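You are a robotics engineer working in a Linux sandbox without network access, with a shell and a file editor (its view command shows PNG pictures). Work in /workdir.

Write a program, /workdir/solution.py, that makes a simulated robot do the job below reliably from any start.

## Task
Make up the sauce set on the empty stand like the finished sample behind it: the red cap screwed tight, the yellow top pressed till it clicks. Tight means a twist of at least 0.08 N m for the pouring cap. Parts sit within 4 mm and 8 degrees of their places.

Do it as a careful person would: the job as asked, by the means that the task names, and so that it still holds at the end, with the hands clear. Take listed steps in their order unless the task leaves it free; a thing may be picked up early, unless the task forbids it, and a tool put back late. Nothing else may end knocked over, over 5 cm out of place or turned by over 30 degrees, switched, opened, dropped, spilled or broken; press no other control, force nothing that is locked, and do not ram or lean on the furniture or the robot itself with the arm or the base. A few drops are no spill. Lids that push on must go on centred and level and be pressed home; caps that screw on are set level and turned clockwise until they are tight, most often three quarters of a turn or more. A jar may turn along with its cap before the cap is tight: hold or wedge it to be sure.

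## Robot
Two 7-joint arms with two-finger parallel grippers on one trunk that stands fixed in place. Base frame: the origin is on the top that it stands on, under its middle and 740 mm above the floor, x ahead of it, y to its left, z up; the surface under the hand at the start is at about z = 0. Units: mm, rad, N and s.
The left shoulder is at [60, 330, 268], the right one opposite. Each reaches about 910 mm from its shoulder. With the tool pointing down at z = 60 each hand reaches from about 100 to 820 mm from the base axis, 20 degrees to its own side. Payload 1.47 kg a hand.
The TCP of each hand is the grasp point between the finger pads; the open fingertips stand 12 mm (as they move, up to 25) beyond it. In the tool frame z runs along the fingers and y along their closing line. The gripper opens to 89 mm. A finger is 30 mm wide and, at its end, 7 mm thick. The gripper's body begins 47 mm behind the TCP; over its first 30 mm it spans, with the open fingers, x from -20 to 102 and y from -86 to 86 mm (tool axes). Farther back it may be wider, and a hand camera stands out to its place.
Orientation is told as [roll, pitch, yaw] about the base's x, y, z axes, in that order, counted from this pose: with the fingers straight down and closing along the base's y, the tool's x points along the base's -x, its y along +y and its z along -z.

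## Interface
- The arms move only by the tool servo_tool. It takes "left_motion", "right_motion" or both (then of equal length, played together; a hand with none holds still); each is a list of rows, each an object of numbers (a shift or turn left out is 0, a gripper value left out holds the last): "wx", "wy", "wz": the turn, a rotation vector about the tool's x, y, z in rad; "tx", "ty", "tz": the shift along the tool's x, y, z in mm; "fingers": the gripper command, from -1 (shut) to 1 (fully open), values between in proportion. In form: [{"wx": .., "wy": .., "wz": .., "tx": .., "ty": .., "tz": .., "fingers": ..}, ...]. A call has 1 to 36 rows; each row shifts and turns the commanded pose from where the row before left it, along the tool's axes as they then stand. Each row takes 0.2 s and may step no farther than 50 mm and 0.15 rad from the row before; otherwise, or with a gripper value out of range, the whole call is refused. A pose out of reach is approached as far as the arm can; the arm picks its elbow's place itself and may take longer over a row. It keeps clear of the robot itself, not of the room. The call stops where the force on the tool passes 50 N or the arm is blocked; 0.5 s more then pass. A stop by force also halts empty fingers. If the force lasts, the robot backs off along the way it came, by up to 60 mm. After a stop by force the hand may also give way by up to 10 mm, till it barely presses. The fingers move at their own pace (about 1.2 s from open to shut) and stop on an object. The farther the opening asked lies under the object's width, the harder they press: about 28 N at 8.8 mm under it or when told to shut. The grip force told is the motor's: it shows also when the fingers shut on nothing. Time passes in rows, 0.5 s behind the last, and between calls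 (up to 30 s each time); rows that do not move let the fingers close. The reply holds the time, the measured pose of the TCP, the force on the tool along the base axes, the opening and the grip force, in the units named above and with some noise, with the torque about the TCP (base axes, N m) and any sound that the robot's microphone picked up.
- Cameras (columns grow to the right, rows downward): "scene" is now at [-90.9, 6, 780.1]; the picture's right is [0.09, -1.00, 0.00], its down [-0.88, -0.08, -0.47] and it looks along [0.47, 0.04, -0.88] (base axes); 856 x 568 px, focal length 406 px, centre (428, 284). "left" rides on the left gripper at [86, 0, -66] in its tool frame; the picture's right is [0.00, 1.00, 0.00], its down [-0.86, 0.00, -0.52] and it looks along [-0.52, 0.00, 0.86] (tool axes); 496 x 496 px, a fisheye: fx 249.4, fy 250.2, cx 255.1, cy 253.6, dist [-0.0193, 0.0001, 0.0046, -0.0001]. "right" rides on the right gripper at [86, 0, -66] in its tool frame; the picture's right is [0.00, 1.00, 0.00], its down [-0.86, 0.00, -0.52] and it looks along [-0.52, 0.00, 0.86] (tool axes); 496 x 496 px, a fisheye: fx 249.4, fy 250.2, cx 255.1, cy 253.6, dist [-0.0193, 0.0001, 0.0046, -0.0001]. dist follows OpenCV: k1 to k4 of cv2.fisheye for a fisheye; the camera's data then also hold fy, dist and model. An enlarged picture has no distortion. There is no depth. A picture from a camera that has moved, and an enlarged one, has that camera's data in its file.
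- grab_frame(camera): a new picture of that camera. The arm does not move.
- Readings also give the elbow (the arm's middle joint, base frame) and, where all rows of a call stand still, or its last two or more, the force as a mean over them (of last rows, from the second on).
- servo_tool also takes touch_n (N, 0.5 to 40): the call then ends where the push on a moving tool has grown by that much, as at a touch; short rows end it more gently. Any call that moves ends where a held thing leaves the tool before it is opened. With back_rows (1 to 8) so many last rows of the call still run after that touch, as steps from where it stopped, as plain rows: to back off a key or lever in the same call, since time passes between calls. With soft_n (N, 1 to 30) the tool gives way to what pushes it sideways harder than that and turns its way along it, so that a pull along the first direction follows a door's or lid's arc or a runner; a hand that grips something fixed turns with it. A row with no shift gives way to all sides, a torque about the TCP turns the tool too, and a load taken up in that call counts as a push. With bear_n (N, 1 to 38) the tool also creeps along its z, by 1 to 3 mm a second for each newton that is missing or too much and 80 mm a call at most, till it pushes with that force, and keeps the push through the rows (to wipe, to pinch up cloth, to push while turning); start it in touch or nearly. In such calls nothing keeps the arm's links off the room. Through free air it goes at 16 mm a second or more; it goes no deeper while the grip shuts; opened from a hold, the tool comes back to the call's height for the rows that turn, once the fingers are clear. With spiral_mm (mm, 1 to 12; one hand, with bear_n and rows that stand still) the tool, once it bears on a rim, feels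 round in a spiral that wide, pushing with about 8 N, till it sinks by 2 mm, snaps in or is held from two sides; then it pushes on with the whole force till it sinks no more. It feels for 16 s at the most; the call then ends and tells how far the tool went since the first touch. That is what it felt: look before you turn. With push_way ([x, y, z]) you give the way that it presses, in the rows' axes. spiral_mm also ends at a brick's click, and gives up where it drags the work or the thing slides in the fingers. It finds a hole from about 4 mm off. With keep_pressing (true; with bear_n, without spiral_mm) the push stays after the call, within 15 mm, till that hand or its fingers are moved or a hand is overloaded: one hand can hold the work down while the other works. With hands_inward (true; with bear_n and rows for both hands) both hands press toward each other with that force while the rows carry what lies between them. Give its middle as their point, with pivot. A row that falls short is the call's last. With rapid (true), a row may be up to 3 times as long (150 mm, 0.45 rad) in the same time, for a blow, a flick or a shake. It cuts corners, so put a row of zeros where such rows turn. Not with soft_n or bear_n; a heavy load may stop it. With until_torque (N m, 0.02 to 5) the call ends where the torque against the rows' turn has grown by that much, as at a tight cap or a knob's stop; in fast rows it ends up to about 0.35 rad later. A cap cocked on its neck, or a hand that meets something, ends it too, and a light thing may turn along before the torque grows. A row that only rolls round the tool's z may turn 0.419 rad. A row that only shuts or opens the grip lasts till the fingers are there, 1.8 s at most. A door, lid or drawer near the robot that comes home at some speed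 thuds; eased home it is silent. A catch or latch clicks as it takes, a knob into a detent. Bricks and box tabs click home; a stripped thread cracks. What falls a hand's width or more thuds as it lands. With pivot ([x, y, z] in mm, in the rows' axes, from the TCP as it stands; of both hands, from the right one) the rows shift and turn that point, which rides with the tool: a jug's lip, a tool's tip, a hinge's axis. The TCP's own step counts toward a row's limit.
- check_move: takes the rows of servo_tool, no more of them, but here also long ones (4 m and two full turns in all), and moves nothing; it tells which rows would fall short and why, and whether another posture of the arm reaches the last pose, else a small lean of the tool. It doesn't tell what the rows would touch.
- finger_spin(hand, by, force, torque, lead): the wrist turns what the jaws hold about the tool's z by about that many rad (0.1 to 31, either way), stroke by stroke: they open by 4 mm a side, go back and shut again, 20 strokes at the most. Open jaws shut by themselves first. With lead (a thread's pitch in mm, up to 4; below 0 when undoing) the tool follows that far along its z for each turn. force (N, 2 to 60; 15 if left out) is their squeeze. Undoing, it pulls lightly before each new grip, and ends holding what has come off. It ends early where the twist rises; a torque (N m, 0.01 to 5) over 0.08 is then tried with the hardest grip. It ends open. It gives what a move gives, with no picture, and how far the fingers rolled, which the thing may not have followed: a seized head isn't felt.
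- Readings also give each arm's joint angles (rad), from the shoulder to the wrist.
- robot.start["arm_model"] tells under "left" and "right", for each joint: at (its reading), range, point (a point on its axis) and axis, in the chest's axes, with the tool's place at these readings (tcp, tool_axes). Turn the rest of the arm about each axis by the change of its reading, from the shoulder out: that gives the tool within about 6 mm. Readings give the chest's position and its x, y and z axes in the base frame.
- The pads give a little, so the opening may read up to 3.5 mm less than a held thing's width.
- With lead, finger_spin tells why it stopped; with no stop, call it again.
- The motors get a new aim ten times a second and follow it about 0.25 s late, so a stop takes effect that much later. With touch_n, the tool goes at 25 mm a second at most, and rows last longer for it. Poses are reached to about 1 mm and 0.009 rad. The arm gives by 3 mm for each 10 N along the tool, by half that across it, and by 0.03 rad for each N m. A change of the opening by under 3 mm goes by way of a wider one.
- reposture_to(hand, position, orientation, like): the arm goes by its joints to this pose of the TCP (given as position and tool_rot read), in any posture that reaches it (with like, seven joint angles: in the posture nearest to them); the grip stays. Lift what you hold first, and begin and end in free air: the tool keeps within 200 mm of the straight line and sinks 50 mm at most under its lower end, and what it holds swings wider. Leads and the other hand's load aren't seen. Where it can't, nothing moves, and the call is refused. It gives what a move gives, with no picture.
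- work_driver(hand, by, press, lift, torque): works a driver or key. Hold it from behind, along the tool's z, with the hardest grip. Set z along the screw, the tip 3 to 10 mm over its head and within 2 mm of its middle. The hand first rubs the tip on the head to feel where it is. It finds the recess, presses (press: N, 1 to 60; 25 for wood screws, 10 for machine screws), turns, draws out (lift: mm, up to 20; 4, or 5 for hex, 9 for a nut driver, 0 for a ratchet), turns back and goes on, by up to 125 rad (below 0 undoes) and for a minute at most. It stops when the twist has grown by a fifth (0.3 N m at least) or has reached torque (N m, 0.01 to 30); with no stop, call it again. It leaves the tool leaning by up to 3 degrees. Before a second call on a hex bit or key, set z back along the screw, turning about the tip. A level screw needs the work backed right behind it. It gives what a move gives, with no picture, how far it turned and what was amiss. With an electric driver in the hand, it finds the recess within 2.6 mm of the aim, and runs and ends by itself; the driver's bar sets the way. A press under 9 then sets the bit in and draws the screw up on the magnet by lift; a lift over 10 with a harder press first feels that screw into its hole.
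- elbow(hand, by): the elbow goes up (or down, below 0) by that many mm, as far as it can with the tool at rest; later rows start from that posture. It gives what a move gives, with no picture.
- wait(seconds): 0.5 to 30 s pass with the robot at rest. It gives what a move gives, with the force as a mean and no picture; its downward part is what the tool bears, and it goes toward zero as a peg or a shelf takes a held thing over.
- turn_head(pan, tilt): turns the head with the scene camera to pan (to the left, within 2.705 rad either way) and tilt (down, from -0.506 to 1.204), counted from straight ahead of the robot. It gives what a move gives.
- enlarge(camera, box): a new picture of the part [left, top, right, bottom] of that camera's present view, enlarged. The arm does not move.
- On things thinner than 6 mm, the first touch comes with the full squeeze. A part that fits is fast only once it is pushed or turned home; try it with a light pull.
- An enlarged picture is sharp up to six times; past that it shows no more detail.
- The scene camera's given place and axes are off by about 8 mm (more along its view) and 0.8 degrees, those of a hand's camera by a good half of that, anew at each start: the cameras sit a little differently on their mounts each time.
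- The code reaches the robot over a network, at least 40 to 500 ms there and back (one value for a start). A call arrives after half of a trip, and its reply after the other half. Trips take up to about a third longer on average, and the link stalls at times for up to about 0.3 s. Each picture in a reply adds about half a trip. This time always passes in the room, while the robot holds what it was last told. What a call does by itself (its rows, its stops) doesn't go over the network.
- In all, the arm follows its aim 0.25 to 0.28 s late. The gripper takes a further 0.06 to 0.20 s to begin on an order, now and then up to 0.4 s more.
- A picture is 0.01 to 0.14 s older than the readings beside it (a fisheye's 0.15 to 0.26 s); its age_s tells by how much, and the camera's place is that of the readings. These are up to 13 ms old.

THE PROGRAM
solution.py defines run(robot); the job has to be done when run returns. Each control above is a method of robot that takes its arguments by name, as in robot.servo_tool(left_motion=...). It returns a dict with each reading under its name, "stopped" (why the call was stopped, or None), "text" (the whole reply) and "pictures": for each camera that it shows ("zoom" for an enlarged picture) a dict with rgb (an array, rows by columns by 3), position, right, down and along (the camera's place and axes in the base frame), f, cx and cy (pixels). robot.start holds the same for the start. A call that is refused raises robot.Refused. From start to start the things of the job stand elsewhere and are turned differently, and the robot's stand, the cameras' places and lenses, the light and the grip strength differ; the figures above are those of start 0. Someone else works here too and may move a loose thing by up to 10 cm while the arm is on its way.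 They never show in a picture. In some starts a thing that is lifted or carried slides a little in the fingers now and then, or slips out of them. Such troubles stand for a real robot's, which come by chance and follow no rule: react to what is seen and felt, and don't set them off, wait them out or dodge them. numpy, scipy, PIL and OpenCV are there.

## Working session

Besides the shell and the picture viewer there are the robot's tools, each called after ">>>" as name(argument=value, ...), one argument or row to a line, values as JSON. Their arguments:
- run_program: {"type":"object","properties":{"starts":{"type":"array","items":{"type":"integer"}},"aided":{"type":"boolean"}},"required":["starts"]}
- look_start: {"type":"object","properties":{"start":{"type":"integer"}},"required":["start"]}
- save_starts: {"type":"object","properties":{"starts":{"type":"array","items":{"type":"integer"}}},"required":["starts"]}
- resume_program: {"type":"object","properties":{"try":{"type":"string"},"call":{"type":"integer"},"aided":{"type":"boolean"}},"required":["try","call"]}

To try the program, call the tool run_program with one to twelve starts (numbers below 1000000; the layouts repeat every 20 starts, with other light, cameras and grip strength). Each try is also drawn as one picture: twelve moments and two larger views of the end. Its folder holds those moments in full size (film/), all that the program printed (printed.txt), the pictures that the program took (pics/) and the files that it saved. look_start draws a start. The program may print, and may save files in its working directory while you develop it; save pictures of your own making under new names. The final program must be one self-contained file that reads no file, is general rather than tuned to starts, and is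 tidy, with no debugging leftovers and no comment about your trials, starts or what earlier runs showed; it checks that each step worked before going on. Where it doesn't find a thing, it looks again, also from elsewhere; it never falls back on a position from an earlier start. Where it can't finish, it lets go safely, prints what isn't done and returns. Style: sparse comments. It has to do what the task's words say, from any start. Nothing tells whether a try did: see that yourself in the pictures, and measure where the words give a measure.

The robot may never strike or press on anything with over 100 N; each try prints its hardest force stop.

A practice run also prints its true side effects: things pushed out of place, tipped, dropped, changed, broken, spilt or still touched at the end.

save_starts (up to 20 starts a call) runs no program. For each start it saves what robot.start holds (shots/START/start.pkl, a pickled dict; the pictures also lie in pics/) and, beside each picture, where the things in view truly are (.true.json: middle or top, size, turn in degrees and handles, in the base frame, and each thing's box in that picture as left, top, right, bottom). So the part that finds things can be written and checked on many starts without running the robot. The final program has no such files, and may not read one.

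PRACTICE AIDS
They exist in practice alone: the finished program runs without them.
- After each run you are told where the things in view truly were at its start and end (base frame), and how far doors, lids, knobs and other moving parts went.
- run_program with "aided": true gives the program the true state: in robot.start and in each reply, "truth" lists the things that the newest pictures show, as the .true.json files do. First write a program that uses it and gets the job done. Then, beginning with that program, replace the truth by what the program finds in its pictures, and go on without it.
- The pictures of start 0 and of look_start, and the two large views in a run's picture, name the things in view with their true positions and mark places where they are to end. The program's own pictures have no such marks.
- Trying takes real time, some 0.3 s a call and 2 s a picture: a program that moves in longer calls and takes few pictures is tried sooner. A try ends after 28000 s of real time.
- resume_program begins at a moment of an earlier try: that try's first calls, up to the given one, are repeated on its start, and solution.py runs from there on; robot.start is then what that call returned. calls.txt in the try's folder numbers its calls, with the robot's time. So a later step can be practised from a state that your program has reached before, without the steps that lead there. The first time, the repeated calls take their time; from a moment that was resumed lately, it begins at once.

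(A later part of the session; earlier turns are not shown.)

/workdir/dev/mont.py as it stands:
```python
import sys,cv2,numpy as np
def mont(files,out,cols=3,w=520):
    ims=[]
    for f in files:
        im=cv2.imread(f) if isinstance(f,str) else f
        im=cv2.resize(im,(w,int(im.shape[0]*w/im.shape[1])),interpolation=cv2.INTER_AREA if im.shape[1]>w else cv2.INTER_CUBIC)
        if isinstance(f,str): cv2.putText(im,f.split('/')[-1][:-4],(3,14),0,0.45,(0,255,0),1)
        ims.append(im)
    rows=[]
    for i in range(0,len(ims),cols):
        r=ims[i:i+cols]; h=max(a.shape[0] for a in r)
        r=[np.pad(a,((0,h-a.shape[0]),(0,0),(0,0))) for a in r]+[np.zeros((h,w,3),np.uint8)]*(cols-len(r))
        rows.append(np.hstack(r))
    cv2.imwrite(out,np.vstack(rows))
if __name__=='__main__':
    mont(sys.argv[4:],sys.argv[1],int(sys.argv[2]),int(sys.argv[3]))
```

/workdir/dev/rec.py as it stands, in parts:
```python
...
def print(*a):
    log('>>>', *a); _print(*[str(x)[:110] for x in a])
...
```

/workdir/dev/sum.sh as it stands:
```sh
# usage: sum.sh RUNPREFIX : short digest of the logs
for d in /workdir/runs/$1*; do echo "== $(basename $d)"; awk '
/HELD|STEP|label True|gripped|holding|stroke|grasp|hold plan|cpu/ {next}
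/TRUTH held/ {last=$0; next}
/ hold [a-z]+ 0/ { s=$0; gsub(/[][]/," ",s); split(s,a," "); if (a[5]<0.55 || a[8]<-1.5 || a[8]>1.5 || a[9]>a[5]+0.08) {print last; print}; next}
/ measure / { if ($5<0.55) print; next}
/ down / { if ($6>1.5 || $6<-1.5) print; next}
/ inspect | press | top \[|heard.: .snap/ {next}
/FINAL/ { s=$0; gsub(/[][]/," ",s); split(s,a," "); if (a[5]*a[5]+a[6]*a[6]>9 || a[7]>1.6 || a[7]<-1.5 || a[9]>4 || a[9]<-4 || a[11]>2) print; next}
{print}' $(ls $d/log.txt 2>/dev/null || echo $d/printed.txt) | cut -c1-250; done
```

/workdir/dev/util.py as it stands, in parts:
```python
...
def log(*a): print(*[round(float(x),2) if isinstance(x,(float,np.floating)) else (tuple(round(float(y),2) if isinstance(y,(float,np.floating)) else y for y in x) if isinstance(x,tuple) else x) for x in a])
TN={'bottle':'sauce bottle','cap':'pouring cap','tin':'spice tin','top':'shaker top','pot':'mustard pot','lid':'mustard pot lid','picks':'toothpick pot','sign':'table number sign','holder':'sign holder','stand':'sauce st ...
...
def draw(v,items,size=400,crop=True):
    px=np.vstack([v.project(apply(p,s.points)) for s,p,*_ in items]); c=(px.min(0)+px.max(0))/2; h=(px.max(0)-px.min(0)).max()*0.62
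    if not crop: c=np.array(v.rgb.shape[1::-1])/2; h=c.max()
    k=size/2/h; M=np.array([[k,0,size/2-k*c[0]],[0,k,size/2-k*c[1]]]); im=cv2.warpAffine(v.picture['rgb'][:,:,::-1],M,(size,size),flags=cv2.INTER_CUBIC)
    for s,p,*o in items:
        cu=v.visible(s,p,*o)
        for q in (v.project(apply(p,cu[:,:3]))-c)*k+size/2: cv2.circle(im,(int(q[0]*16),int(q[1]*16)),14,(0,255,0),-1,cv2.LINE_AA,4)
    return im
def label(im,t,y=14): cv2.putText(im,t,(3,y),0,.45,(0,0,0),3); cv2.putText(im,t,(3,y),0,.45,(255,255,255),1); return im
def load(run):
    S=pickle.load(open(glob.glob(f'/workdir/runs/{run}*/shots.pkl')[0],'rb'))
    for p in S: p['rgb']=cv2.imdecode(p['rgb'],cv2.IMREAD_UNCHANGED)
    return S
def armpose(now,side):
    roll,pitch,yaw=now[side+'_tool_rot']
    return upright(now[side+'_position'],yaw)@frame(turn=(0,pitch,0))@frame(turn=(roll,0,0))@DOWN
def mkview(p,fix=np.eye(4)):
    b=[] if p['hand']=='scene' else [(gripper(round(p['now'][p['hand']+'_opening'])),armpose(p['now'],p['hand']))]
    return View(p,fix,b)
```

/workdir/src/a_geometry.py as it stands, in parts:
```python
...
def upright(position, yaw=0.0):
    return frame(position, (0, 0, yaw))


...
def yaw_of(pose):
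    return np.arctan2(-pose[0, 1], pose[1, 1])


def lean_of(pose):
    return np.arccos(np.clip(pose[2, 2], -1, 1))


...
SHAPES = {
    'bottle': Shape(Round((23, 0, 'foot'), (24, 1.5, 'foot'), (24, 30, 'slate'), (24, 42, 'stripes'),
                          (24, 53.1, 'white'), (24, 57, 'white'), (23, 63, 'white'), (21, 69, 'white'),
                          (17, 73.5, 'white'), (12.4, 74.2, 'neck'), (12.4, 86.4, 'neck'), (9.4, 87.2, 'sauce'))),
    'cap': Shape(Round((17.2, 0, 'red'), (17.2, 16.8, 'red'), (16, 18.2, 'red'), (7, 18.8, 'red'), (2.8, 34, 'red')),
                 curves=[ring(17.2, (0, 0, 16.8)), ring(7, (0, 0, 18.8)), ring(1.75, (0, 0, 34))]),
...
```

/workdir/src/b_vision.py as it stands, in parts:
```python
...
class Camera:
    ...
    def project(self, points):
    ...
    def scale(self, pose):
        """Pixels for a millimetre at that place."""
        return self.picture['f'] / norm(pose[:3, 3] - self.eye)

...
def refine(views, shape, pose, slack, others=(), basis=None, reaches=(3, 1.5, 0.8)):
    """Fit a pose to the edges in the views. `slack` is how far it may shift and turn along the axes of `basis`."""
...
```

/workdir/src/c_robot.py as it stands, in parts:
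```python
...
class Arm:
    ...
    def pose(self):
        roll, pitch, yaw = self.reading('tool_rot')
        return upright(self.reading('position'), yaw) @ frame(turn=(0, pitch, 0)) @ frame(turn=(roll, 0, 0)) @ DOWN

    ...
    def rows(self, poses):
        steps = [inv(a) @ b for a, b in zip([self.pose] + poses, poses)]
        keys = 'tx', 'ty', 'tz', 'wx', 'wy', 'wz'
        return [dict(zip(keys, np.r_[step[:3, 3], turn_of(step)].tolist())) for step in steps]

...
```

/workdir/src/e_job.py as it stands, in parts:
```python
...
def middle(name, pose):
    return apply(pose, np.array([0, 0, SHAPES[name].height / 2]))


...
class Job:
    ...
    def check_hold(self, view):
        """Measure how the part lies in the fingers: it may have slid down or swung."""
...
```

```bash
cd /workdir && ls runs/024_start48 runs/024_start48/film; sed -n '100,108p;466,475p' runs/024_start48/calls.txt | cut -c1-260; sed -n '311,319p' runs/024_start41/calls.txt | cut -c1-260; cat dev/util.py; cat dev/t20.py
```

```text
runs/024_start48:
calls.txt
film
film.png
log.txt
pics
printed.txt
shots.pkl
solution.py

runs/024_start48/film:
00_0s.png
01_25s.png
02_77s.png
03_100s.png
04_128s.png
05_178s.png
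06_227s.png
07_317s.png
08_395s.png
09_491s.png
10_676s.png
11_737s.png
100 178.9 s servo_tool
101 180.3 s servo_tool
102 180.4 s enlarge
103 182.5 s servo_tool
104 184.8 s servo_tool
105 186.6 s servo_tool
106 186.6 s grab_frame
107 190.6 s reposture_to
108 192.2 s servo_tool
466 724.2 s servo_tool
467 724.3 s enlarge
468 726.5 s servo_tool
469 728.7 s servo_tool
470 732.0 s servo_tool
471 733.4 s servo_tool
472 733.5 s grab_frame
473 735.6 s reposture_to
474 737.4 s servo_tool
311 563.1 s servo_tool
312 563.3 s enlarge
313 565.6 s servo_tool
314 567.8 s servo_tool
315 569.9 s servo_tool
316 570.1 s grab_frame
317 574.0 s reposture_to
318 576.6 s servo_tool
319 581.4 s reposture_to
import sys,pickle,glob,json,time; sys.path.insert(0,'/workdir/dev')
from mont import mont
for f in sorted(glob.glob('/workdir/src/*.py')): exec(compile(open(f).read(),f,'exec'))
np.set_printoptions(precision=2,suppress=True,linewidth=200,legacy="1.25")
def log(*a): print(*[round(float(x),2) if isinstance(x,(float,np.floating)) else (tuple(round(float(y),2) if isinstance(y,(float,np.floating)) else y for y in x) if isinstance(x,tuple) else x) for x in a])
TN={'bottle':'sauce bottle','cap':'pouring cap','tin':'spice tin','top':'shaker top','pot':'mustard pot','lid':'mustard pot lid','picks':'toothpick pot','sign':'table number sign','holder':'sign holder','stand':'sauce stand'}
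NT={v:k for k,v in TN.items()}
def tpose(t): return upright((*t['centre'][:2],t['foot_top_z'][0]),rad(t['yaw']))
def draw(v,items,size=400,crop=True):
    px=np.vstack([v.project(apply(p,s.points)) for s,p,*_ in items]); c=(px.min(0)+px.max(0))/2; h=(px.max(0)-px.min(0)).max()*0.62
    if not crop: c=np.array(v.rgb.shape[1::-1])/2; h=c.max()
    k=size/2/h; M=np.array([[k,0,size/2-k*c[0]],[0,k,size/2-k*c[1]]]); im=cv2.warpAffine(v.picture['rgb'][:,:,::-1],M,(size,size),flags=cv2.INTER_CUBIC)
    for s,p,*o in items:
        cu=v.visible(s,p,*o)
        for q in (v.project(apply(p,cu[:,:3]))-c)*k+size/2: cv2.circle(im,(int(q[0]*16),int(q[1]*16)),14,(0,255,0),-1,cv2.LINE_AA,4)
    return im
def label(im,t,y=14): cv2.putText(im,t,(3,y),0,.45,(0,0,0),3); cv2.putText(im,t,(3,y),0,.45,(255,255,255),1); return im
def load(run):
    S=pickle.load(open(glob.glob(f'/workdir/runs/{run}*/shots.pkl')[0],'rb'))
    for p in S: p['rgb']=cv2.imdecode(p['rgb'],cv2.IMREAD_UNCHANGED)
    return S
def armpose(now,side):
    roll,pitch,yaw=now[side+'_tool_rot']
    return upright(now[side+'_position'],yaw)@frame(turn=(0,pitch,0))@frame(turn=(roll,0,0))@DOWN
def mkview(p,fix=np.eye(4)):
    b=[] if p['hand']=='scene' else [(gripper(round(p['now'][p['hand']+'_opening'])),armpose(p['now'],p['hand']))]
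    return View(p,fix,b)
from util import *
S=load(sys.argv[1]); ims=[]
n0=[p['n'] for p in S if p['held'] and p['held'][0]=='sign'][0]
for p in S:
    if n0-22<=p['n']<=n0+22:
        im=cv2.resize(p['rgb'][:,:,::-1],(400,400)); ims.append(label(im.copy(),'%d %s'%(p['n'],p['hand'])))
cv2.imwrite('dev/m.png',np.vstack([np.hstack((ims+[ims[0]*0]*4)[i:i+4]) for i in range(0,len(ims),4)]))
```

View /workdir/runs/024_start48/film.png

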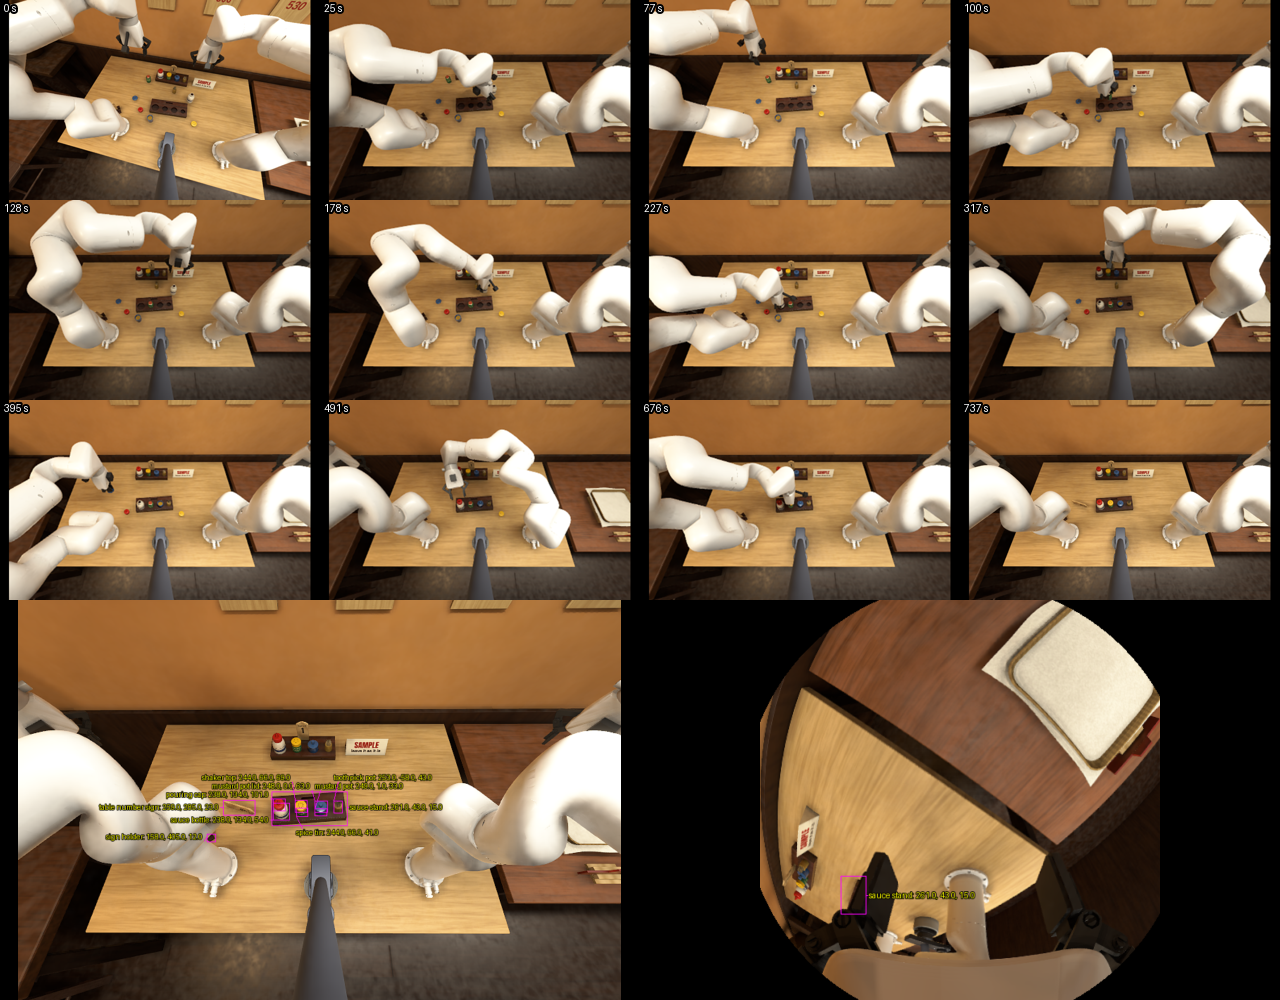

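```bash
cd /workdir && cat dev/t22.py; cat > dev/t23.py <<'E'
from util import *
# montage of given call numbers: t23.py RUN n n n ... [RUN n n ..]
ims=[]
for a in sys.argv[1:]:
    if '_' in a: S={p['n']:p for p in load(a)}; run=a; continue
    p=S[int(a)]; im=cv2.resize(p['rgb'][:,:,::-1],(480,480),interpolation=cv2.INTER_AREA); ims.append(label(im.copy(),'%s %d %s'%(run,p['n'],p['hand'])))
cv2.imwrite('dev/m.png',np.vstack([np.hstack((ims+[ims[0]*0]*3)[i:i+3]) for i in range(0,len(ims),3)]))
E
python3 dev/t23.py 024_start58 218 220 227 234 024_start48 472 467; for s in 42 43 44 54 55 56 57 59 85; do sh dev/sum.sh 024_start$s | grep -v ' front \| sign 0\| down '; done
```

```text
from util import *
class Fake: pass
ims=[]
for run in sys.argv[1:]:
    S=load(run); r=Fake(); r.start=pickle.load(open('shots/0/start.pkl','rb')); j=Job(r)
    for a,b in zip(S,S[1:]):
        if b['hand']!=a['hand'] and b['held'] and b['held'][0]=='sign':
            j.rig.now=a['now']; arm=j.arms[0]; j.table.poses={n:p for n,p in b['poses'].items() if n!='card'}; j.table.riders={}
            view=mkview(a,a['fix'][a['hand']]); j.held=arm,'sign',b['held'][1]; was=arm.pose@j.held[2]
            front=View(b) if b['hand']=='scene' else mkview(b,b['fix'][b['hand']])
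            j.head=Camera(r.start['pictures']['scene']); j.head_view=lambda p:front; j.arms[1].parked=False; j.arms[1].look=lambda *a:front
            t0=time.time(); j.check_sign(view); pose=arm.pose@j.held[2]; t=np.array(b['truth'][TN['sign']]['centre'])
            log('=====',run,b['n'],(t-middle('sign',was))@was[:3,:3],(t-middle('sign',pose))@was[:3,:3],time.time()-t0)
            ims.append(label(draw(front,[(SHAPES['sign'],pose,j.table.bodies()+[arm.hand()])],320),run+' %d'%b['n']))
cv2.imwrite('dev/m.png',np.vstack([np.hstack((ims+[ims[0]*0]*5)[i:i+5]) for i in range(0,len(ims),5)]))
== 024_start42
 520.1 #307 cap True 0.49
 658.0 #393 >>> The sauce set is made up.
== 024_start43
 391.5 #219    TRUTH held lid err [1.47 0.07 0.4 ] tilt 0 vs 0.21 yaw -145.0 vs 15.7
 391.5 #219 hold lid 0.86 [0.3  0.   1.97] 0.87 [0.31 0.33 0.68] [-1.47 -0.06 -0.  ]
 592.9 #331 cap True 0.63
 753.6 #426 >>> The sauce set is made up.
== 024_start44
  87.1 #41    TRUTH spice tin [396.0, -20.0, 31.0] -> [455.0, -75.0, 31.0] yaw 128.0 tilt 0
  87.1 #42 measure tin 0.02 [-0.54 -2.56  0.  ] [0. 0. 0.]
  87.1 #42 >>> Trouble: the spice tin is not where it was.
 549.7 #312 cap True 0.71
 708.9 #409 >>> The sauce set is made up.
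== 024_start54
 206.4 #95    TRUTH held bottle err [-0.45  0.24  0.42] tilt 0 vs 0.25 yaw -143.0 vs -120.93
 206.4 #95 hold bottle 0.6 [0.3  0.17 0.29] 0.7 [-0.49  1.68 -0.88] [-0.02 -0.07 -0.  ]
 264.3 #125    TRUTH held pot err [-0.76  1.31 -1.29] tilt 0 vs 0.29 yaw 114.0 vs -75.8
 264.3 #125 hold pot 0.68 [ 0.18 -0.    0.19] 0.78 [ 0.51  2.   -1.17] [ 0.43 -0.17  0.  ]
 413.4 #205    TRUTH held lid err [-0.83 -0.17  0.41] tilt 0 vs 0.49 yaw 87.0 vs -60.62
 413.4 #205 hold lid 0.82 [-0.03  0.    1.78] 0.8 [-0.01  0.58  1.5 ] [3.34 0.02 0.  ]
 627.5 #317 cap True 0.69
 776.9 #398    TRUTH held sign err [0.66 0.46 0.2 ] tilt 0 vs 0.29 yaw 89.0 vs -90.67
 813.8 #415 >>> The sauce set is made up.
== 024_start55
 580.2 #309 cap True 0.75
 619.6 #330 measure top 0.0 [-8. -8.  0.] [0. 0. 0.]
 619.6 #330 >>> Trouble: the yellow top is not where it was.
 707.9 #384    TRUTH held top err [-0.16  0.2   0.96] tilt 1 vs 0.08 yaw 3.0 vs -90.83
 707.9 #384 hold top 0.71 [ 0.07 -0.    0.  ] 0.8 [0.1  1.25 1.5 ] [-0.95 -0.06 -0.  ]
 838.9 #463 >>> The sauce set is made up.
== 024_start56
 129.9 #71 >>> Trouble: the sauce bottle or the stand is gone from its place.
 185.1 #101    TRUTH held bottle err [-0.75 -1.37 -0.3 ] tilt 0 vs 0.29 yaw -109.0 vs -115.34
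 185.1 #101 hold bottle 0.57 [-0.33  0.06  0.57] 0.67 [-1.15 -1.75 -0.7 ] [-0.36 -0.41  0.  ]
 191.7 #103    TRUTH held bottle err [-0.08 -0.23 -2.59] tilt 2 vs 0.41 yaw -113.0 vs -115.28
 191.7 #103 hold bottle 0.64 [-0.48  0.08 -3.05] 0.68 [-0.58  0.35 -4.29] [ 2.36 -0.26 -0.  ]
 201.5 #110    TRUTH held bottle err [ 1.   -0.62  1.06] tilt 2 vs 0.35 yaw -113.0 vs -115.28
 201.5 #110 hold bottle 0.66 [ 0.59 -0.1   1.94] 0.69 [0.73 0.98 1.05] [ 1.68 -0.13 -0.  ]
 577.2 #345 cap True 1.1
 703.8 #421    TRUTH held sign err [ -0.96  -0.58 -11.7 ] tilt 0 vs 0.14 yaw 81.0 vs -100.27
 729.6 #435 >>> The sauce set is made up.
== 024_start57
 128.4 #59    TRUTH held tin err [-0.11  0.49  0.01] tilt 1 vs 0.11 yaw -178.0 vs 2.74
 128.4 #59 hold tin 0.5 [-0.97 -0.23 -0.13] 0.55 [-1.57  1.66 -0.55] [0.15 0.23 0.01]
 193.2 #94    TRUTH held bottle err [ 0.86 -0.95 -0.41] tilt 0 vs 0.45 yaw -145.0 vs -72.3
 193.2 #94 hold bottle 0.65 [0.21 0.01 1.54] 0.66 [ 0.34 -0.84  1.4 ] [-0.77 -0.16  0.  ]
 250.1 #120 measure pot 0.54 [-0.11 -0.17  0.  ] [0. 0. 0.]
 259.9 #125    TRUTH held pot err [ 0.53 -1.48 -1.8 ] tilt 0 vs 0.29 yaw -164.0 vs -87.27
 259.9 #125 hold pot 0.75 [-0.47 -0.02 -2.51] 0.75 [-0.47  0.05 -2.35] [ 0.47  0.01 -0.  ]
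 266.6 #127    TRUTH held pot err [ 0.35 -1.47 -1.99] tilt 0 vs 0.21 yaw -165.0 vs -87.27
 266.6 #127 hold pot 0.7 [-0.64 -0.03 -2.93] 0.7 [-0.74  0.03 -2.71] [0.64 0.29 0.  ]
 399.9 #198    TRUTH held lid err [ 0.85 -0.44 -0.1 ] tilt 0 vs 0.11 yaw 2.0 vs 62.57
 399.9 #198 hold lid 0.74 [0.36 0.02 2.09] 0.81 [0.33 0.74 0.18] [-1.28 -0.06 -0.  ]
 439.7 #220    TRUTH pouring cap [269.0, 287.0, 17.0] -> [324.0, 286.0, 17.0] yaw 10.0 tilt 0
 439.7 #221    TRUTH pouring cap [324.0, 286.0, 17.0] -> [333.0, 286.0, 17.0] yaw 10.0 tilt 0
 439.7 #221 measure cap 0.0 [-4.54 -0.97  0.  ] [0. 0. 0.]
 439.7 #221 >>> Trouble: the red cap is not where it was.
 657.9 #336 cap True 1.52
 843.4 #435 >>> The sauce set is made up.
== 024_start59
 128.3 #69    TRUTH sauce bottle [430.0, -154.0, 44.0] -> [370.0, -201.0, 44.0] yaw 150.0 tilt 0
 128.3 #70 >>> Trouble: the sauce bottle or a thing beside it has moved.
 300.7 #177 >>> Trouble: the mustard lid or a thing beside it has moved.
 342.8 #202    TRUTH held lid err [ 0.3   1.67 -0.4 ] tilt 0 vs 0.06 yaw 58.0 vs 75.52
 342.8 #202 hold lid 0.84 [0.29 0.   2.59] 0.84 [0.45 0.68 2.76] [ 2.28 -0.16  0.  ]
 396.1 #235    TRUTH held cap err [-1.57  0.42 -0.21] tilt 0 vs 0.36 yaw -61.0 vs -179.29
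 396.1 #235 hold cap 0.81 [-1.2  -0.02  1.89] 0.82 [-1.36  0.64  1.24] [-0.08  0.21  0.  ]
 530.8 #305 cap True 0.98
 582.2 #337 measure tin 0.54 [ 0.46 -0.27  0.  ] [0. 0. 0.]
 650.6 #386    TRUTH held sign err [-0.08 -1.14  0.21] tilt 1 vs 0.28 yaw -90.0 vs 90.51
 667.9 #393    TRUTH table number sign [309.0, -68.0, 68.0] -> [313.0, -68.0, 68.0] yaw -90.0 tilt 0
 674.9 #398 >>> The sauce set is made up.
== 024_start85
 248.1 #117    TRUTH held pot err [-0.39  0.98  0.43] tilt 0 vs 0.26 yaw 157.0 vs 50.48
 248.1 #117 hold pot 0.54 [0.03 0.19 0.63] 0.58 [-1.19  0.49 -0.05] [0.34 0.55 0.01]
 578.4 #284 cap True 1.18
 725.4 #366    TRUTH held sign err [0.04 0.86 0.1 ] tilt 1 vs 0.33 yaw -10.0 vs -10.0
 769.9 #387 >>> The sauce set is made up.
```

View /workdir/dev/m.png

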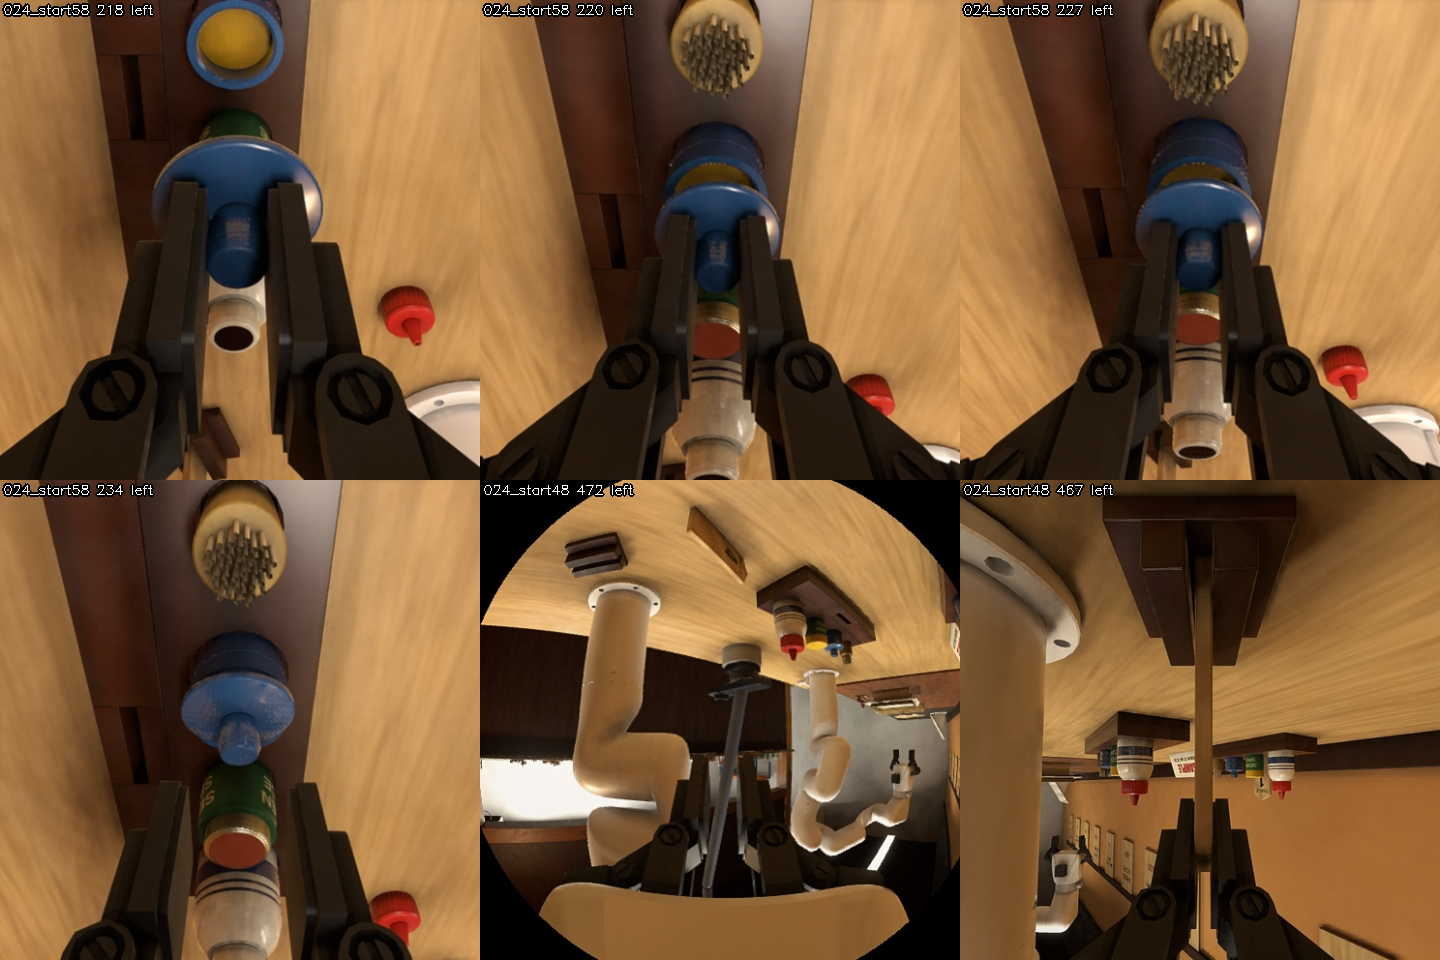

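```bash
cd /workdir && nproc && free -g | head -2 && ls -la runs/020_start0/ | head; cat > dev/t24.py <<'E'
from util import *
# collect held-part pictures into one pickle
out=[]
for d in sorted(glob.glob('runs/0%s_start*'%sys.argv[1])):
    S=pickle.load(open(d+'/shots.pkl','rb'))
    for p in S:
        if p['held'] and p['held'][0]!='sign' and p['box'] and p['hand']!='scene':
            if p['rgb'].ndim==3: p['rgb']=cv2.imencode('.jpg',p['rgb'],[cv2.IMWRITE_JPEG_QUALITY,96,cv2.IMWRITE_JPEG_SAMPLING_FACTOR,cv2.IMWRITE_JPEG_SAMPLING_FACTOR_444])[1]
            p['run']=d[5:]; out.append(p)
print(len(out)); pickle.dump(out,open('/tmp/held%s.pkl'%sys.argv[1],'wb'))
E
python3 dev/t24.py 24; python3 dev/t24.py 20; ls -la /tmp/held*
```

```text
2
               total        used        free      shared  buff/cache   available
Mem:               3           0           3           0           0           3
total 35584
drwxr-xr-x  2 agent agent     4096 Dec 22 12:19 .
drwxr-xr-x 82 agent agent     4096 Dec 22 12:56 ..
-rw-r--r--  1 agent agent    10239 Jan  1  1970 calls.txt
-rw-r--r--  1 agent agent  1448537 Jan  1  1970 film.png
-rw-r--r--  1 agent agent    24440 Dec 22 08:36 printed.txt
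-rw-r--r--  1 agent agent 34867716 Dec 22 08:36 shots.pkl
-rw-r--r--  1 agent agent    70749 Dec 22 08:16 solution.py
208
-rw-r--r-- 1 agent agent 17690005 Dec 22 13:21 /tmp/held24.pklTraceback (most recent call last):
  File "/workdir/dev/t24.py", line 5, in <module>
    S=pickle.load(open(d+'/shots.pkl','rb'))
                  ~~~~^^^^^^^^^^^^^^^^^^^^^
FileNotFoundError: [Errno 2] No such file or directory: 'runs/020_start12/shots.pkl'
```

```bash
cd /workdir && sed -i "s|for d in sorted(glob.glob('runs/0%s_start\*'%sys.argv\[1\])):|for d in [f[:-10] for f in sorted(glob.glob('runs/0%s_start*/shots.pkl'%sys.argv[1]))]:|" dev/t24.py && python3 dev/t24.py 20; cat > dev/t25.py <<'E'
from util import *
import util
# evaluate check_hold against the truth: t25.py names
class Fake: pass
r=Fake(); r.start=pickle.load(open('shots/0/start.pkl','rb')); j=Job(r)
LOG=[]; util.log=lambda *a: LOG.append(a)
names=sys.argv[1].split(','); rows={}; bad=[]
for f in sorted(glob.glob('/tmp/held*.pkl')):
  for p in pickle.load(open(f,'rb')):
    name=p['held'][0]
    if name not in names and names!=['all']: continue
    p['rgb']=cv2.imdecode(p['rgb'],cv2.IMREAD_UNCHANGED)
    j.rig.now=p['now']; arm=j.arms[p['hand']=='right']; j.table.poses={n:q for n,q in p['poses'].items() if n!='card'}; j.table.riders={}
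    view=mkview(p,p['fix'][p['hand']]); j.held=arm,name,p['held'][1]; was=arm.pose@j.held[2]
    t=p['truth'][TN[name]]; ax=upright((0,0,0),yaw_of(arm.pose))[:3,:3]; t0=time.time()
    try: pose=j.check_hold(view)
    except Trouble: pose=was; print('trouble',p['run'],p['n'])
    e=(middle(name,pose)-t['centre'])@ax; e0=(middle(name,was)-t['centre'])@ax; sw=np.degrees(lean_of(pose))
    rows.setdefault(name,[]).append([*e,sw-t['tilt'],time.time()-t0])
    if abs(e[0])>1.3 or abs(e[2])>2 or abs(sw-t['tilt'])>2.5: log(p['run'],p['n'],name,'was',e0,'now',e,'lean',sw,'true',t['tilt'])
for n,v in rows.items(): v=np.array(v); log(n,len(v),'mean',v.mean(0),'rms',np.sqrt((v**2).mean(0)),'max',abs(v).max(0))
E
export OMP_NUM_THREADS=1 OPENBLAS_NUM_THREADS=1; time python3 dev/t25.py all
```

```text
157
020_start10 53 tin was [ 1.61  0.35 -0.1 ] now [ 1.61 -0.36 -0.36] lean 0.06 true 0
020_start10 83 bottle was [ 0.55 -0.55  0.01] now [ 0.55 -0.21 -2.05] lean 0.34 true 0
020_start10 85 bottle was [ 0.82  0.14 -2.46] now [ 0.82  0.08 -2.5 ] lean 0.24 true 0
020_start10 115 pot was [-0.71 -1.51  0.11] now [ 1.57 -0.93 -0.54] lean 0.65 true 0
020_start10 117 pot was [ 2.11 -0.36 -0.51] now [ 2.11 -0.28 -0.06] lean 0.17 true 0
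020_start10 122 pot was [ 2.27 -0.59 -0.31] now [ 2.27 -0.65 -0.42] lean 0.27 true 1
020_start10 130 pot was [ 2.04 -0.13  0.23] now [ 2.04 -0.12  0.21] lean 0.47 true 1
020_start10 138 pot was [ 1.89 -0.69 -0.09] now [ 1.89 -0.5  -0.13] lean 0.14 true 0
020_start10 143 pot was [ 1.48 -0.41  0.22] now [ 1.48 -0.8  -0.08] lean 0.28 true 1
020_start10 156 pot was [ 1.61  0.15 -0.05] now [ 1.61 -0.17 -0.44] lean 0.08 true 0
020_start11 153 picks was [ 0.71 -0.74 -2.37] now [ 0.71 -0.5  -2.27] lean 0.17 true 0
020_start11 288 top was [-1.81  0.31  0.  ] now [-1.81 -0.4   0.48] lean 0.13 true 0
020_start11 290 top was [-1.62  0.3   0.28] now [-1.62  0.4  -0.08] lean 0.13 true 0
020_start13 203 lid was [ 1.33  0.63 -0.2 ] now [ 1.33 -0.07 -1.37] lean 0.33 true 0
020_start13 205 lid was [ 1.91 -0.17 -1.87] now [ 1.91 -0.46 -1.89] lean 0.29 true 0
020_start5 323 top was [-1.31  0.69  0.75] now [-1.31  0.79  0.42] lean 0.4 true 0
020_start6 147 picks was [-0.09 -0.67 -1.1 ] now [-0.09 -0.53 -2.27] lean 0.24 true 0
020_start6 304 top was [-1.37 -0.43 -0.  ] now [-1.37 -0.38  0.52] lean 0.29 true 0
020_start6 313 top was [-1.31 -0.49  0.63] now [-1.31 -0.45  0.86] lean 0.16 true 0
020_start8 130 pot was [ 1.58 -0.18  0.62] now [ 1.58  0.13 -0.15] lean 0.23 true 1
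020_start8 132 pot was [ 1.67  0.17 -0.18] now [ 1.67  0.55 -0.15] lean 0.2 true 0
020_start8 141 pot was [1.64 0.95 0.44] now [1.64 0.48 0.09] lean 0.31 true 0
020_start8 238 cap was [2.79 0.16 0.09] now [ 2.79  0.34 -0.64] lean 0.28 true 0
020_start8 240 cap was [ 2.1   0.38 -0.64] now [ 2.1   0.44 -0.65] lean 0.33 true 0
020_start8 250 cap was [ 2.42  0.44 -0.15] now [ 2.42  0.46 -0.11] lean 0.24 true 0
020_start8 255 cap was [ 2.38  0.08 -0.69] now [ 2.38  0.09 -0.5 ] lean 0.28 true 0
020_start8 260 cap was [2.41 0.59 0.1 ] now [ 2.41  0.66 -0.05] lean 0.23 true 1
020_start9 53 tin was [ 1.75 -0.36  0.5 ] now [ 1.75 -0.3   0.59] lean 0.39 true 0
020_start9 55 tin was [ 1.63 -0.73 -0.1 ] now [ 1.63 -0.26 -0.18] lean 0.16 true 0
020_start9 134 picks was [ 1.77  0.43 -0.31] now [ 1.77  0.16 -0.3 ] lean 0.31 true 0
020_start9 172 cap was [ 1.31  0.97 -0.45] now [ 1.31  0.88 -0.13] lean 0.16 true 0
020_start9 177 cap was [ 1.62 -0.06  0.07] now [ 1.62  0.38 -0.5 ] lean 0.16 true 0
020_start9 182 cap was [ 1.47  0.63 -0.89] now [ 1.47  0.41 -0.23] lean 0.06 true 0
020_start9 395 pot was [ 1.54  0.67 -0.8 ] now [ 1.54  0.56 -0.43] lean 0.26 true 0
024_start41 182 lid was [ 1.6   0.88 -0.  ] now [-0.35 -0.02 -0.62] lean 4.57 true 0
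024_start41 184 lid was [-0.19 -0.7  -0.82] now [-0.19 -0.63 -0.58] lean 0.1 true 5
024_start41 212 cap was [ 0.61  0.9  -0.1 ] now [-1.74 -0.52  0.58] lean 0.32 true 0
024_start41 336 top was [-1.79 -0.34 -0.5 ] now [-1.79  0.06  0.59] lean 0.35 true 0
024_start41 338 top was [-1.61  0.42  0.4 ] now [-1.61  0.44  0.31] lean 0.24 true 0
024_start41 344 top was [-1.86  0.01  0.53] now [-1.86 -0.12  0.12] lean 0.57 true 1
024_start41 348 top was [-1.96  0.5   0.83] now [-1.96  0.37  0.78] lean 0.13 true 0
024_start42 217 cap was [ 1.32 -0.55 -0.19] now [ 1.32  0.1  -0.83] lean 0.33 true 0
024_start42 219 cap was [ 2.01  0.47 -0.78] now [ 2.01  0.4  -0.36] lean 0.29 true 1
024_start42 226 cap was [2.41 0.74 0.08] now [ 2.41  1.   -0.46] lean 0.25 true 0
024_start43 97 bottle was [ 1.96  0.22 -0.55] now [ 1.96  0.27 -0.56] lean 0.19 true 0
024_start43 106 bottle was [ 1.52  0.28 -0.88] now [ 1.52  0.17 -0.29] lean 0.15 true 0
024_start43 254 cap was [ 1.33  0.9  -0.08] now [ 1.33  0.83 -0.49] lean 0.37 true 0
024_start48 56 tin was [1.88 1.93 0.2 ] now [1.88 2.25 0.11] lean 0.11 true 0
024_start48 58 tin was [1.81 1.81 0.02] now [1.81 1.67 0.15] lean 0.11 true 0
024_start48 207 picks was [ 1.83 -3.09 -0.91] now [ 1.83 -2.9   0.14] lean 0.24 true 0
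024_start48 214 picks was [ 1.79 -3.31  0.66] now [ 1.79 -3.33  0.23] lean 0.21 true 1
024_start48 248 lid was [ 1.96  1.32 -1.91] now [ 1.96  0.92 -2.09] lean 0.34 true 0
024_start48 254 lid was [ 1.84  1.11 -0.93] now [ 1.84  0.85 -1.13] lean 0.17 true 0
024_start48 406 top was [ 1.76 -2.82 -0.5 ] now [ 1.76 -2.87 -0.29] lean 0.13 true 0
024_start56 101 bottle was [-1.47  0.5   0.3 ] now [-1.47  0.42  0.83] lean 0.29 true 0
024_start56 142 pot was [ 1.37  0.47 -1.5 ] now [ 1.37  1.12 -0.65] lean 0.44 true 0
024_start56 151 pot was [ 1.38  1.02 -1.15] now [ 1.38  0.9  -1.16] lean 0.4 true 0
024_start56 187 picks was [ 2.51  0.5  -0.27] now [ 2.51  0.14 -0.62] lean 0.28 true 0
024_start56 189 picks was [ 1.74 -0.3   0.4 ] now [ 1.74 -0.26 -0.76] lean 0.47 true 0
024_start56 271 cap was [ 1.37  0.07 -0.18] now [ 1.37  0.29 -0.51] lean 0.06 true 0
024_start57 94 bottle was [-0.99 -0.81  0.41] now [-0.99 -0.58  2.13] lean 0.45 true 0
024_start57 125 pot was [1.5  0.45 1.8 ] now [ 1.5   0.92 -0.71] lean 0.29 true 0
024_start57 127 pot was [1.49 0.27 1.99] now [ 1.49  0.9  -0.96] lean 0.21 true 0
024_start57 198 lid was [0.48 0.83 0.1 ] now [0.48 0.46 2.16] lean 0.11 true 0
024_start58 218 lid was [ 1.68 -0.37  0.1 ] now [ 1.68 -0.79 -1.91] lean 0.16 true 0
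024_start58 220 lid was [ 1.44 -0.94 -2.43] now [-0.18 -0.97 -1.41] lean 4.43 true 0
024_start58 227 lid was [ 4.82 -0.41 -2.13] now [ 4.82 -0.02 -9.71] lean 0.26 true 5
024_start59 202 lid was [-1.67  0.3   0.4 ] now [-1.67  0.02  2.98] lean 0.06 true 0
024_start59 204 lid was [-0.67  0.01  2.89] now [-0.67  0.07  3.25] lean 0.06 true 0
024_start59 208 lid was [-1.07 -0.73  3.05] now [-1.07 -0.76  2.3 ] lean 0.06 true 0
024_start59 235 cap was [-0.44 -1.56  0.21] now [-0.44 -0.37  2.1 ] lean 0.36 true 0
024_start85 212 cap was [ 1.78  0.84 -0.53] now [ 1.78  0.92 -0.82] lean 0.28 true 0
tin 49 mean [ 0.24  0.12 -0.11  0.14  0.55] rms [0.78 0.71 0.45 0.31 0.56] max [1.88 2.25 1.13 0.89 0.86]
pot 58 mean [ 0.5   0.1  -0.09  0.13  0.32] rms [0.98 0.73 0.4  0.33 0.33] max [2.27 1.83 1.16 0.77 0.56]
picks 54 mean [ 0.34 -0.34 -0.48  0.11  0.3 ] rms [0.79 0.94 0.79 0.36 0.3 ] max [2.51 3.42 2.27 0.87 0.44]
lid 45 mean [0.25 0.1  0.13 0.06 0.15] rms [1.08 0.57 1.97 1.42 0.15] max [4.82 1.42 9.71 4.9  0.17]
top 61 mean [-0.5  -0.07  0.08  0.1   0.15] rms [0.91 0.72 0.46 0.35 0.15] max [1.96 2.87 1.22 0.94 0.17]
bottle 45 mean [-0.02  0.21 -0.16  0.16  1.06] rms [0.74 0.66 0.87 0.44 1.06] max [1.96 1.79 2.5  1.65 1.23]
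cap 53 mean [ 0.61  0.26 -0.09  0.18  0.37] rms [1.26 0.77 0.61 0.3  0.37] max [2.79 2.2  2.1  0.77 0.53]
real	2m27.083s
user	2m26.607s
sys	0m0.780s
```

```bash
cd /workdir && cat > dev/t26.py <<'E'
from util import *
ims=[]
for f in sorted(glob.glob('/tmp/held*.pkl')):
  for p in pickle.load(open(f,'rb')):
    if (p['run'],p['n']) not in [('024_start59',202),('024_start57',198),('024_start58',218),('024_start58',227),('024_start41',182),('024_start43',219)]: continue
    p['rgb']=cv2.imdecode(p['rgb'],cv2.IMREAD_UNCHANGED)
    view=mkview(p,p['fix'][p['hand']]); was=armpose(p['now'],p['hand'])@p['held'][1]
    pose,s=refine([view],SHAPES['lid'],was,(2,2,.01,0,0,0),reaches=(4,3,1.5,.8))
    ims.append(label(draw(view,[(SHAPES['lid'],pose)],500),p['run']+' %d %.2f'%(p['n'],s)))
cv2.imwrite('dev/m.png',np.vstack([np.hstack((ims+[ims[0]*0]*3)[i:i+3]) for i in range(0,len(ims),3)]))
E
python3 dev/t26.py
```

```text
(no output)
```

View /workdir/dev/m.png

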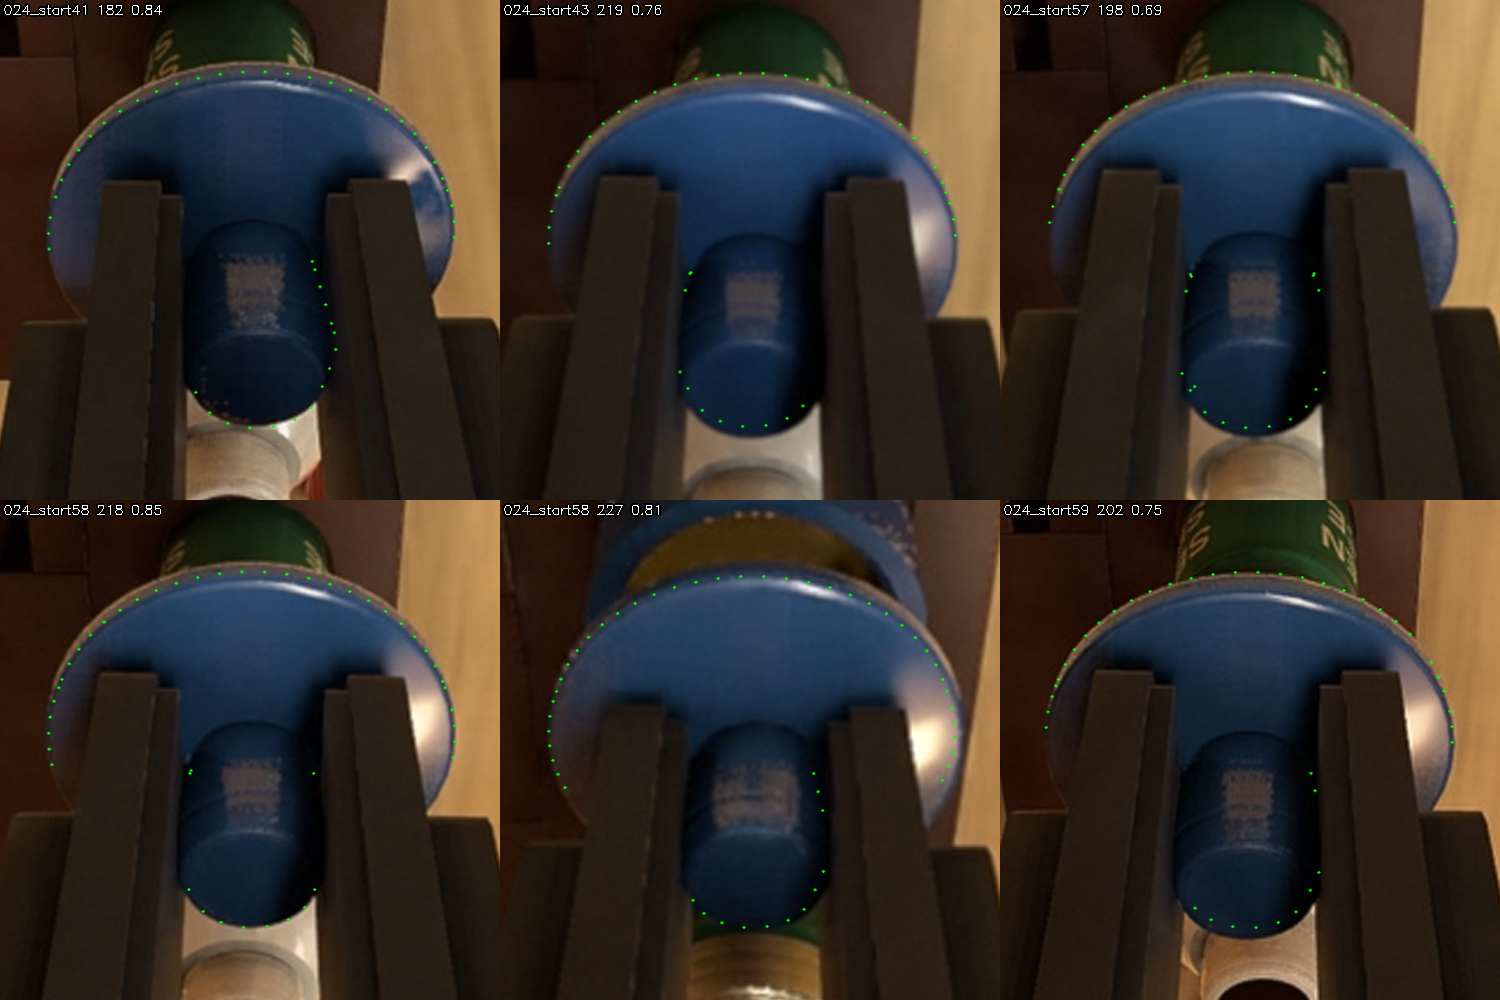

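```bash
cd /workdir && python3 - <<'E'
import json,glob
for f in glob.glob('shots/0/pics/*scene.true.json'):
    for t in json.load(open(f)):
        print({k:v for k,v in t.items() if k in('name','size','foot_top_z','handles')})
E
cat > dev/t27.py <<'E'
from util import *
ims=[]; name=sys.argv[1]
for run in sys.argv[2:]:
  S=load(run)
  for p in S:
    if p['hand']=='scene' or not p['box'] or name not in p['poses']: continue
    v=mkview(p,p['fix'][p['hand']]); pose=p['poses'][name]; px=v.project(middle(name,pose)[None])[0]
    if norm(px-v.size/2)<60 and v.scale(pose)>3.2 and len(ims)<12:
        pose,s=refine([v],SHAPES[name],pose,(2,2,0,0,0,0))
        ims.append(label(draw(v,[(SHAPES[name],pose)],400),run+' %d %.2f'%(p['n'],s)))
cv2.imwrite('dev/m.png',np.vstack([np.hstack((ims+[ims[0]*0]*4)[i:i+4]) for i in range(0,len(ims),4)]))
E
python3 dev/t27.py lid 024_start59 024_start57 024_start43
```

```text
Traceback (most recent call last):
  File "<stdin>", line 4, in <module>
AttributeError: 'str' object has no attribute 'items'
```

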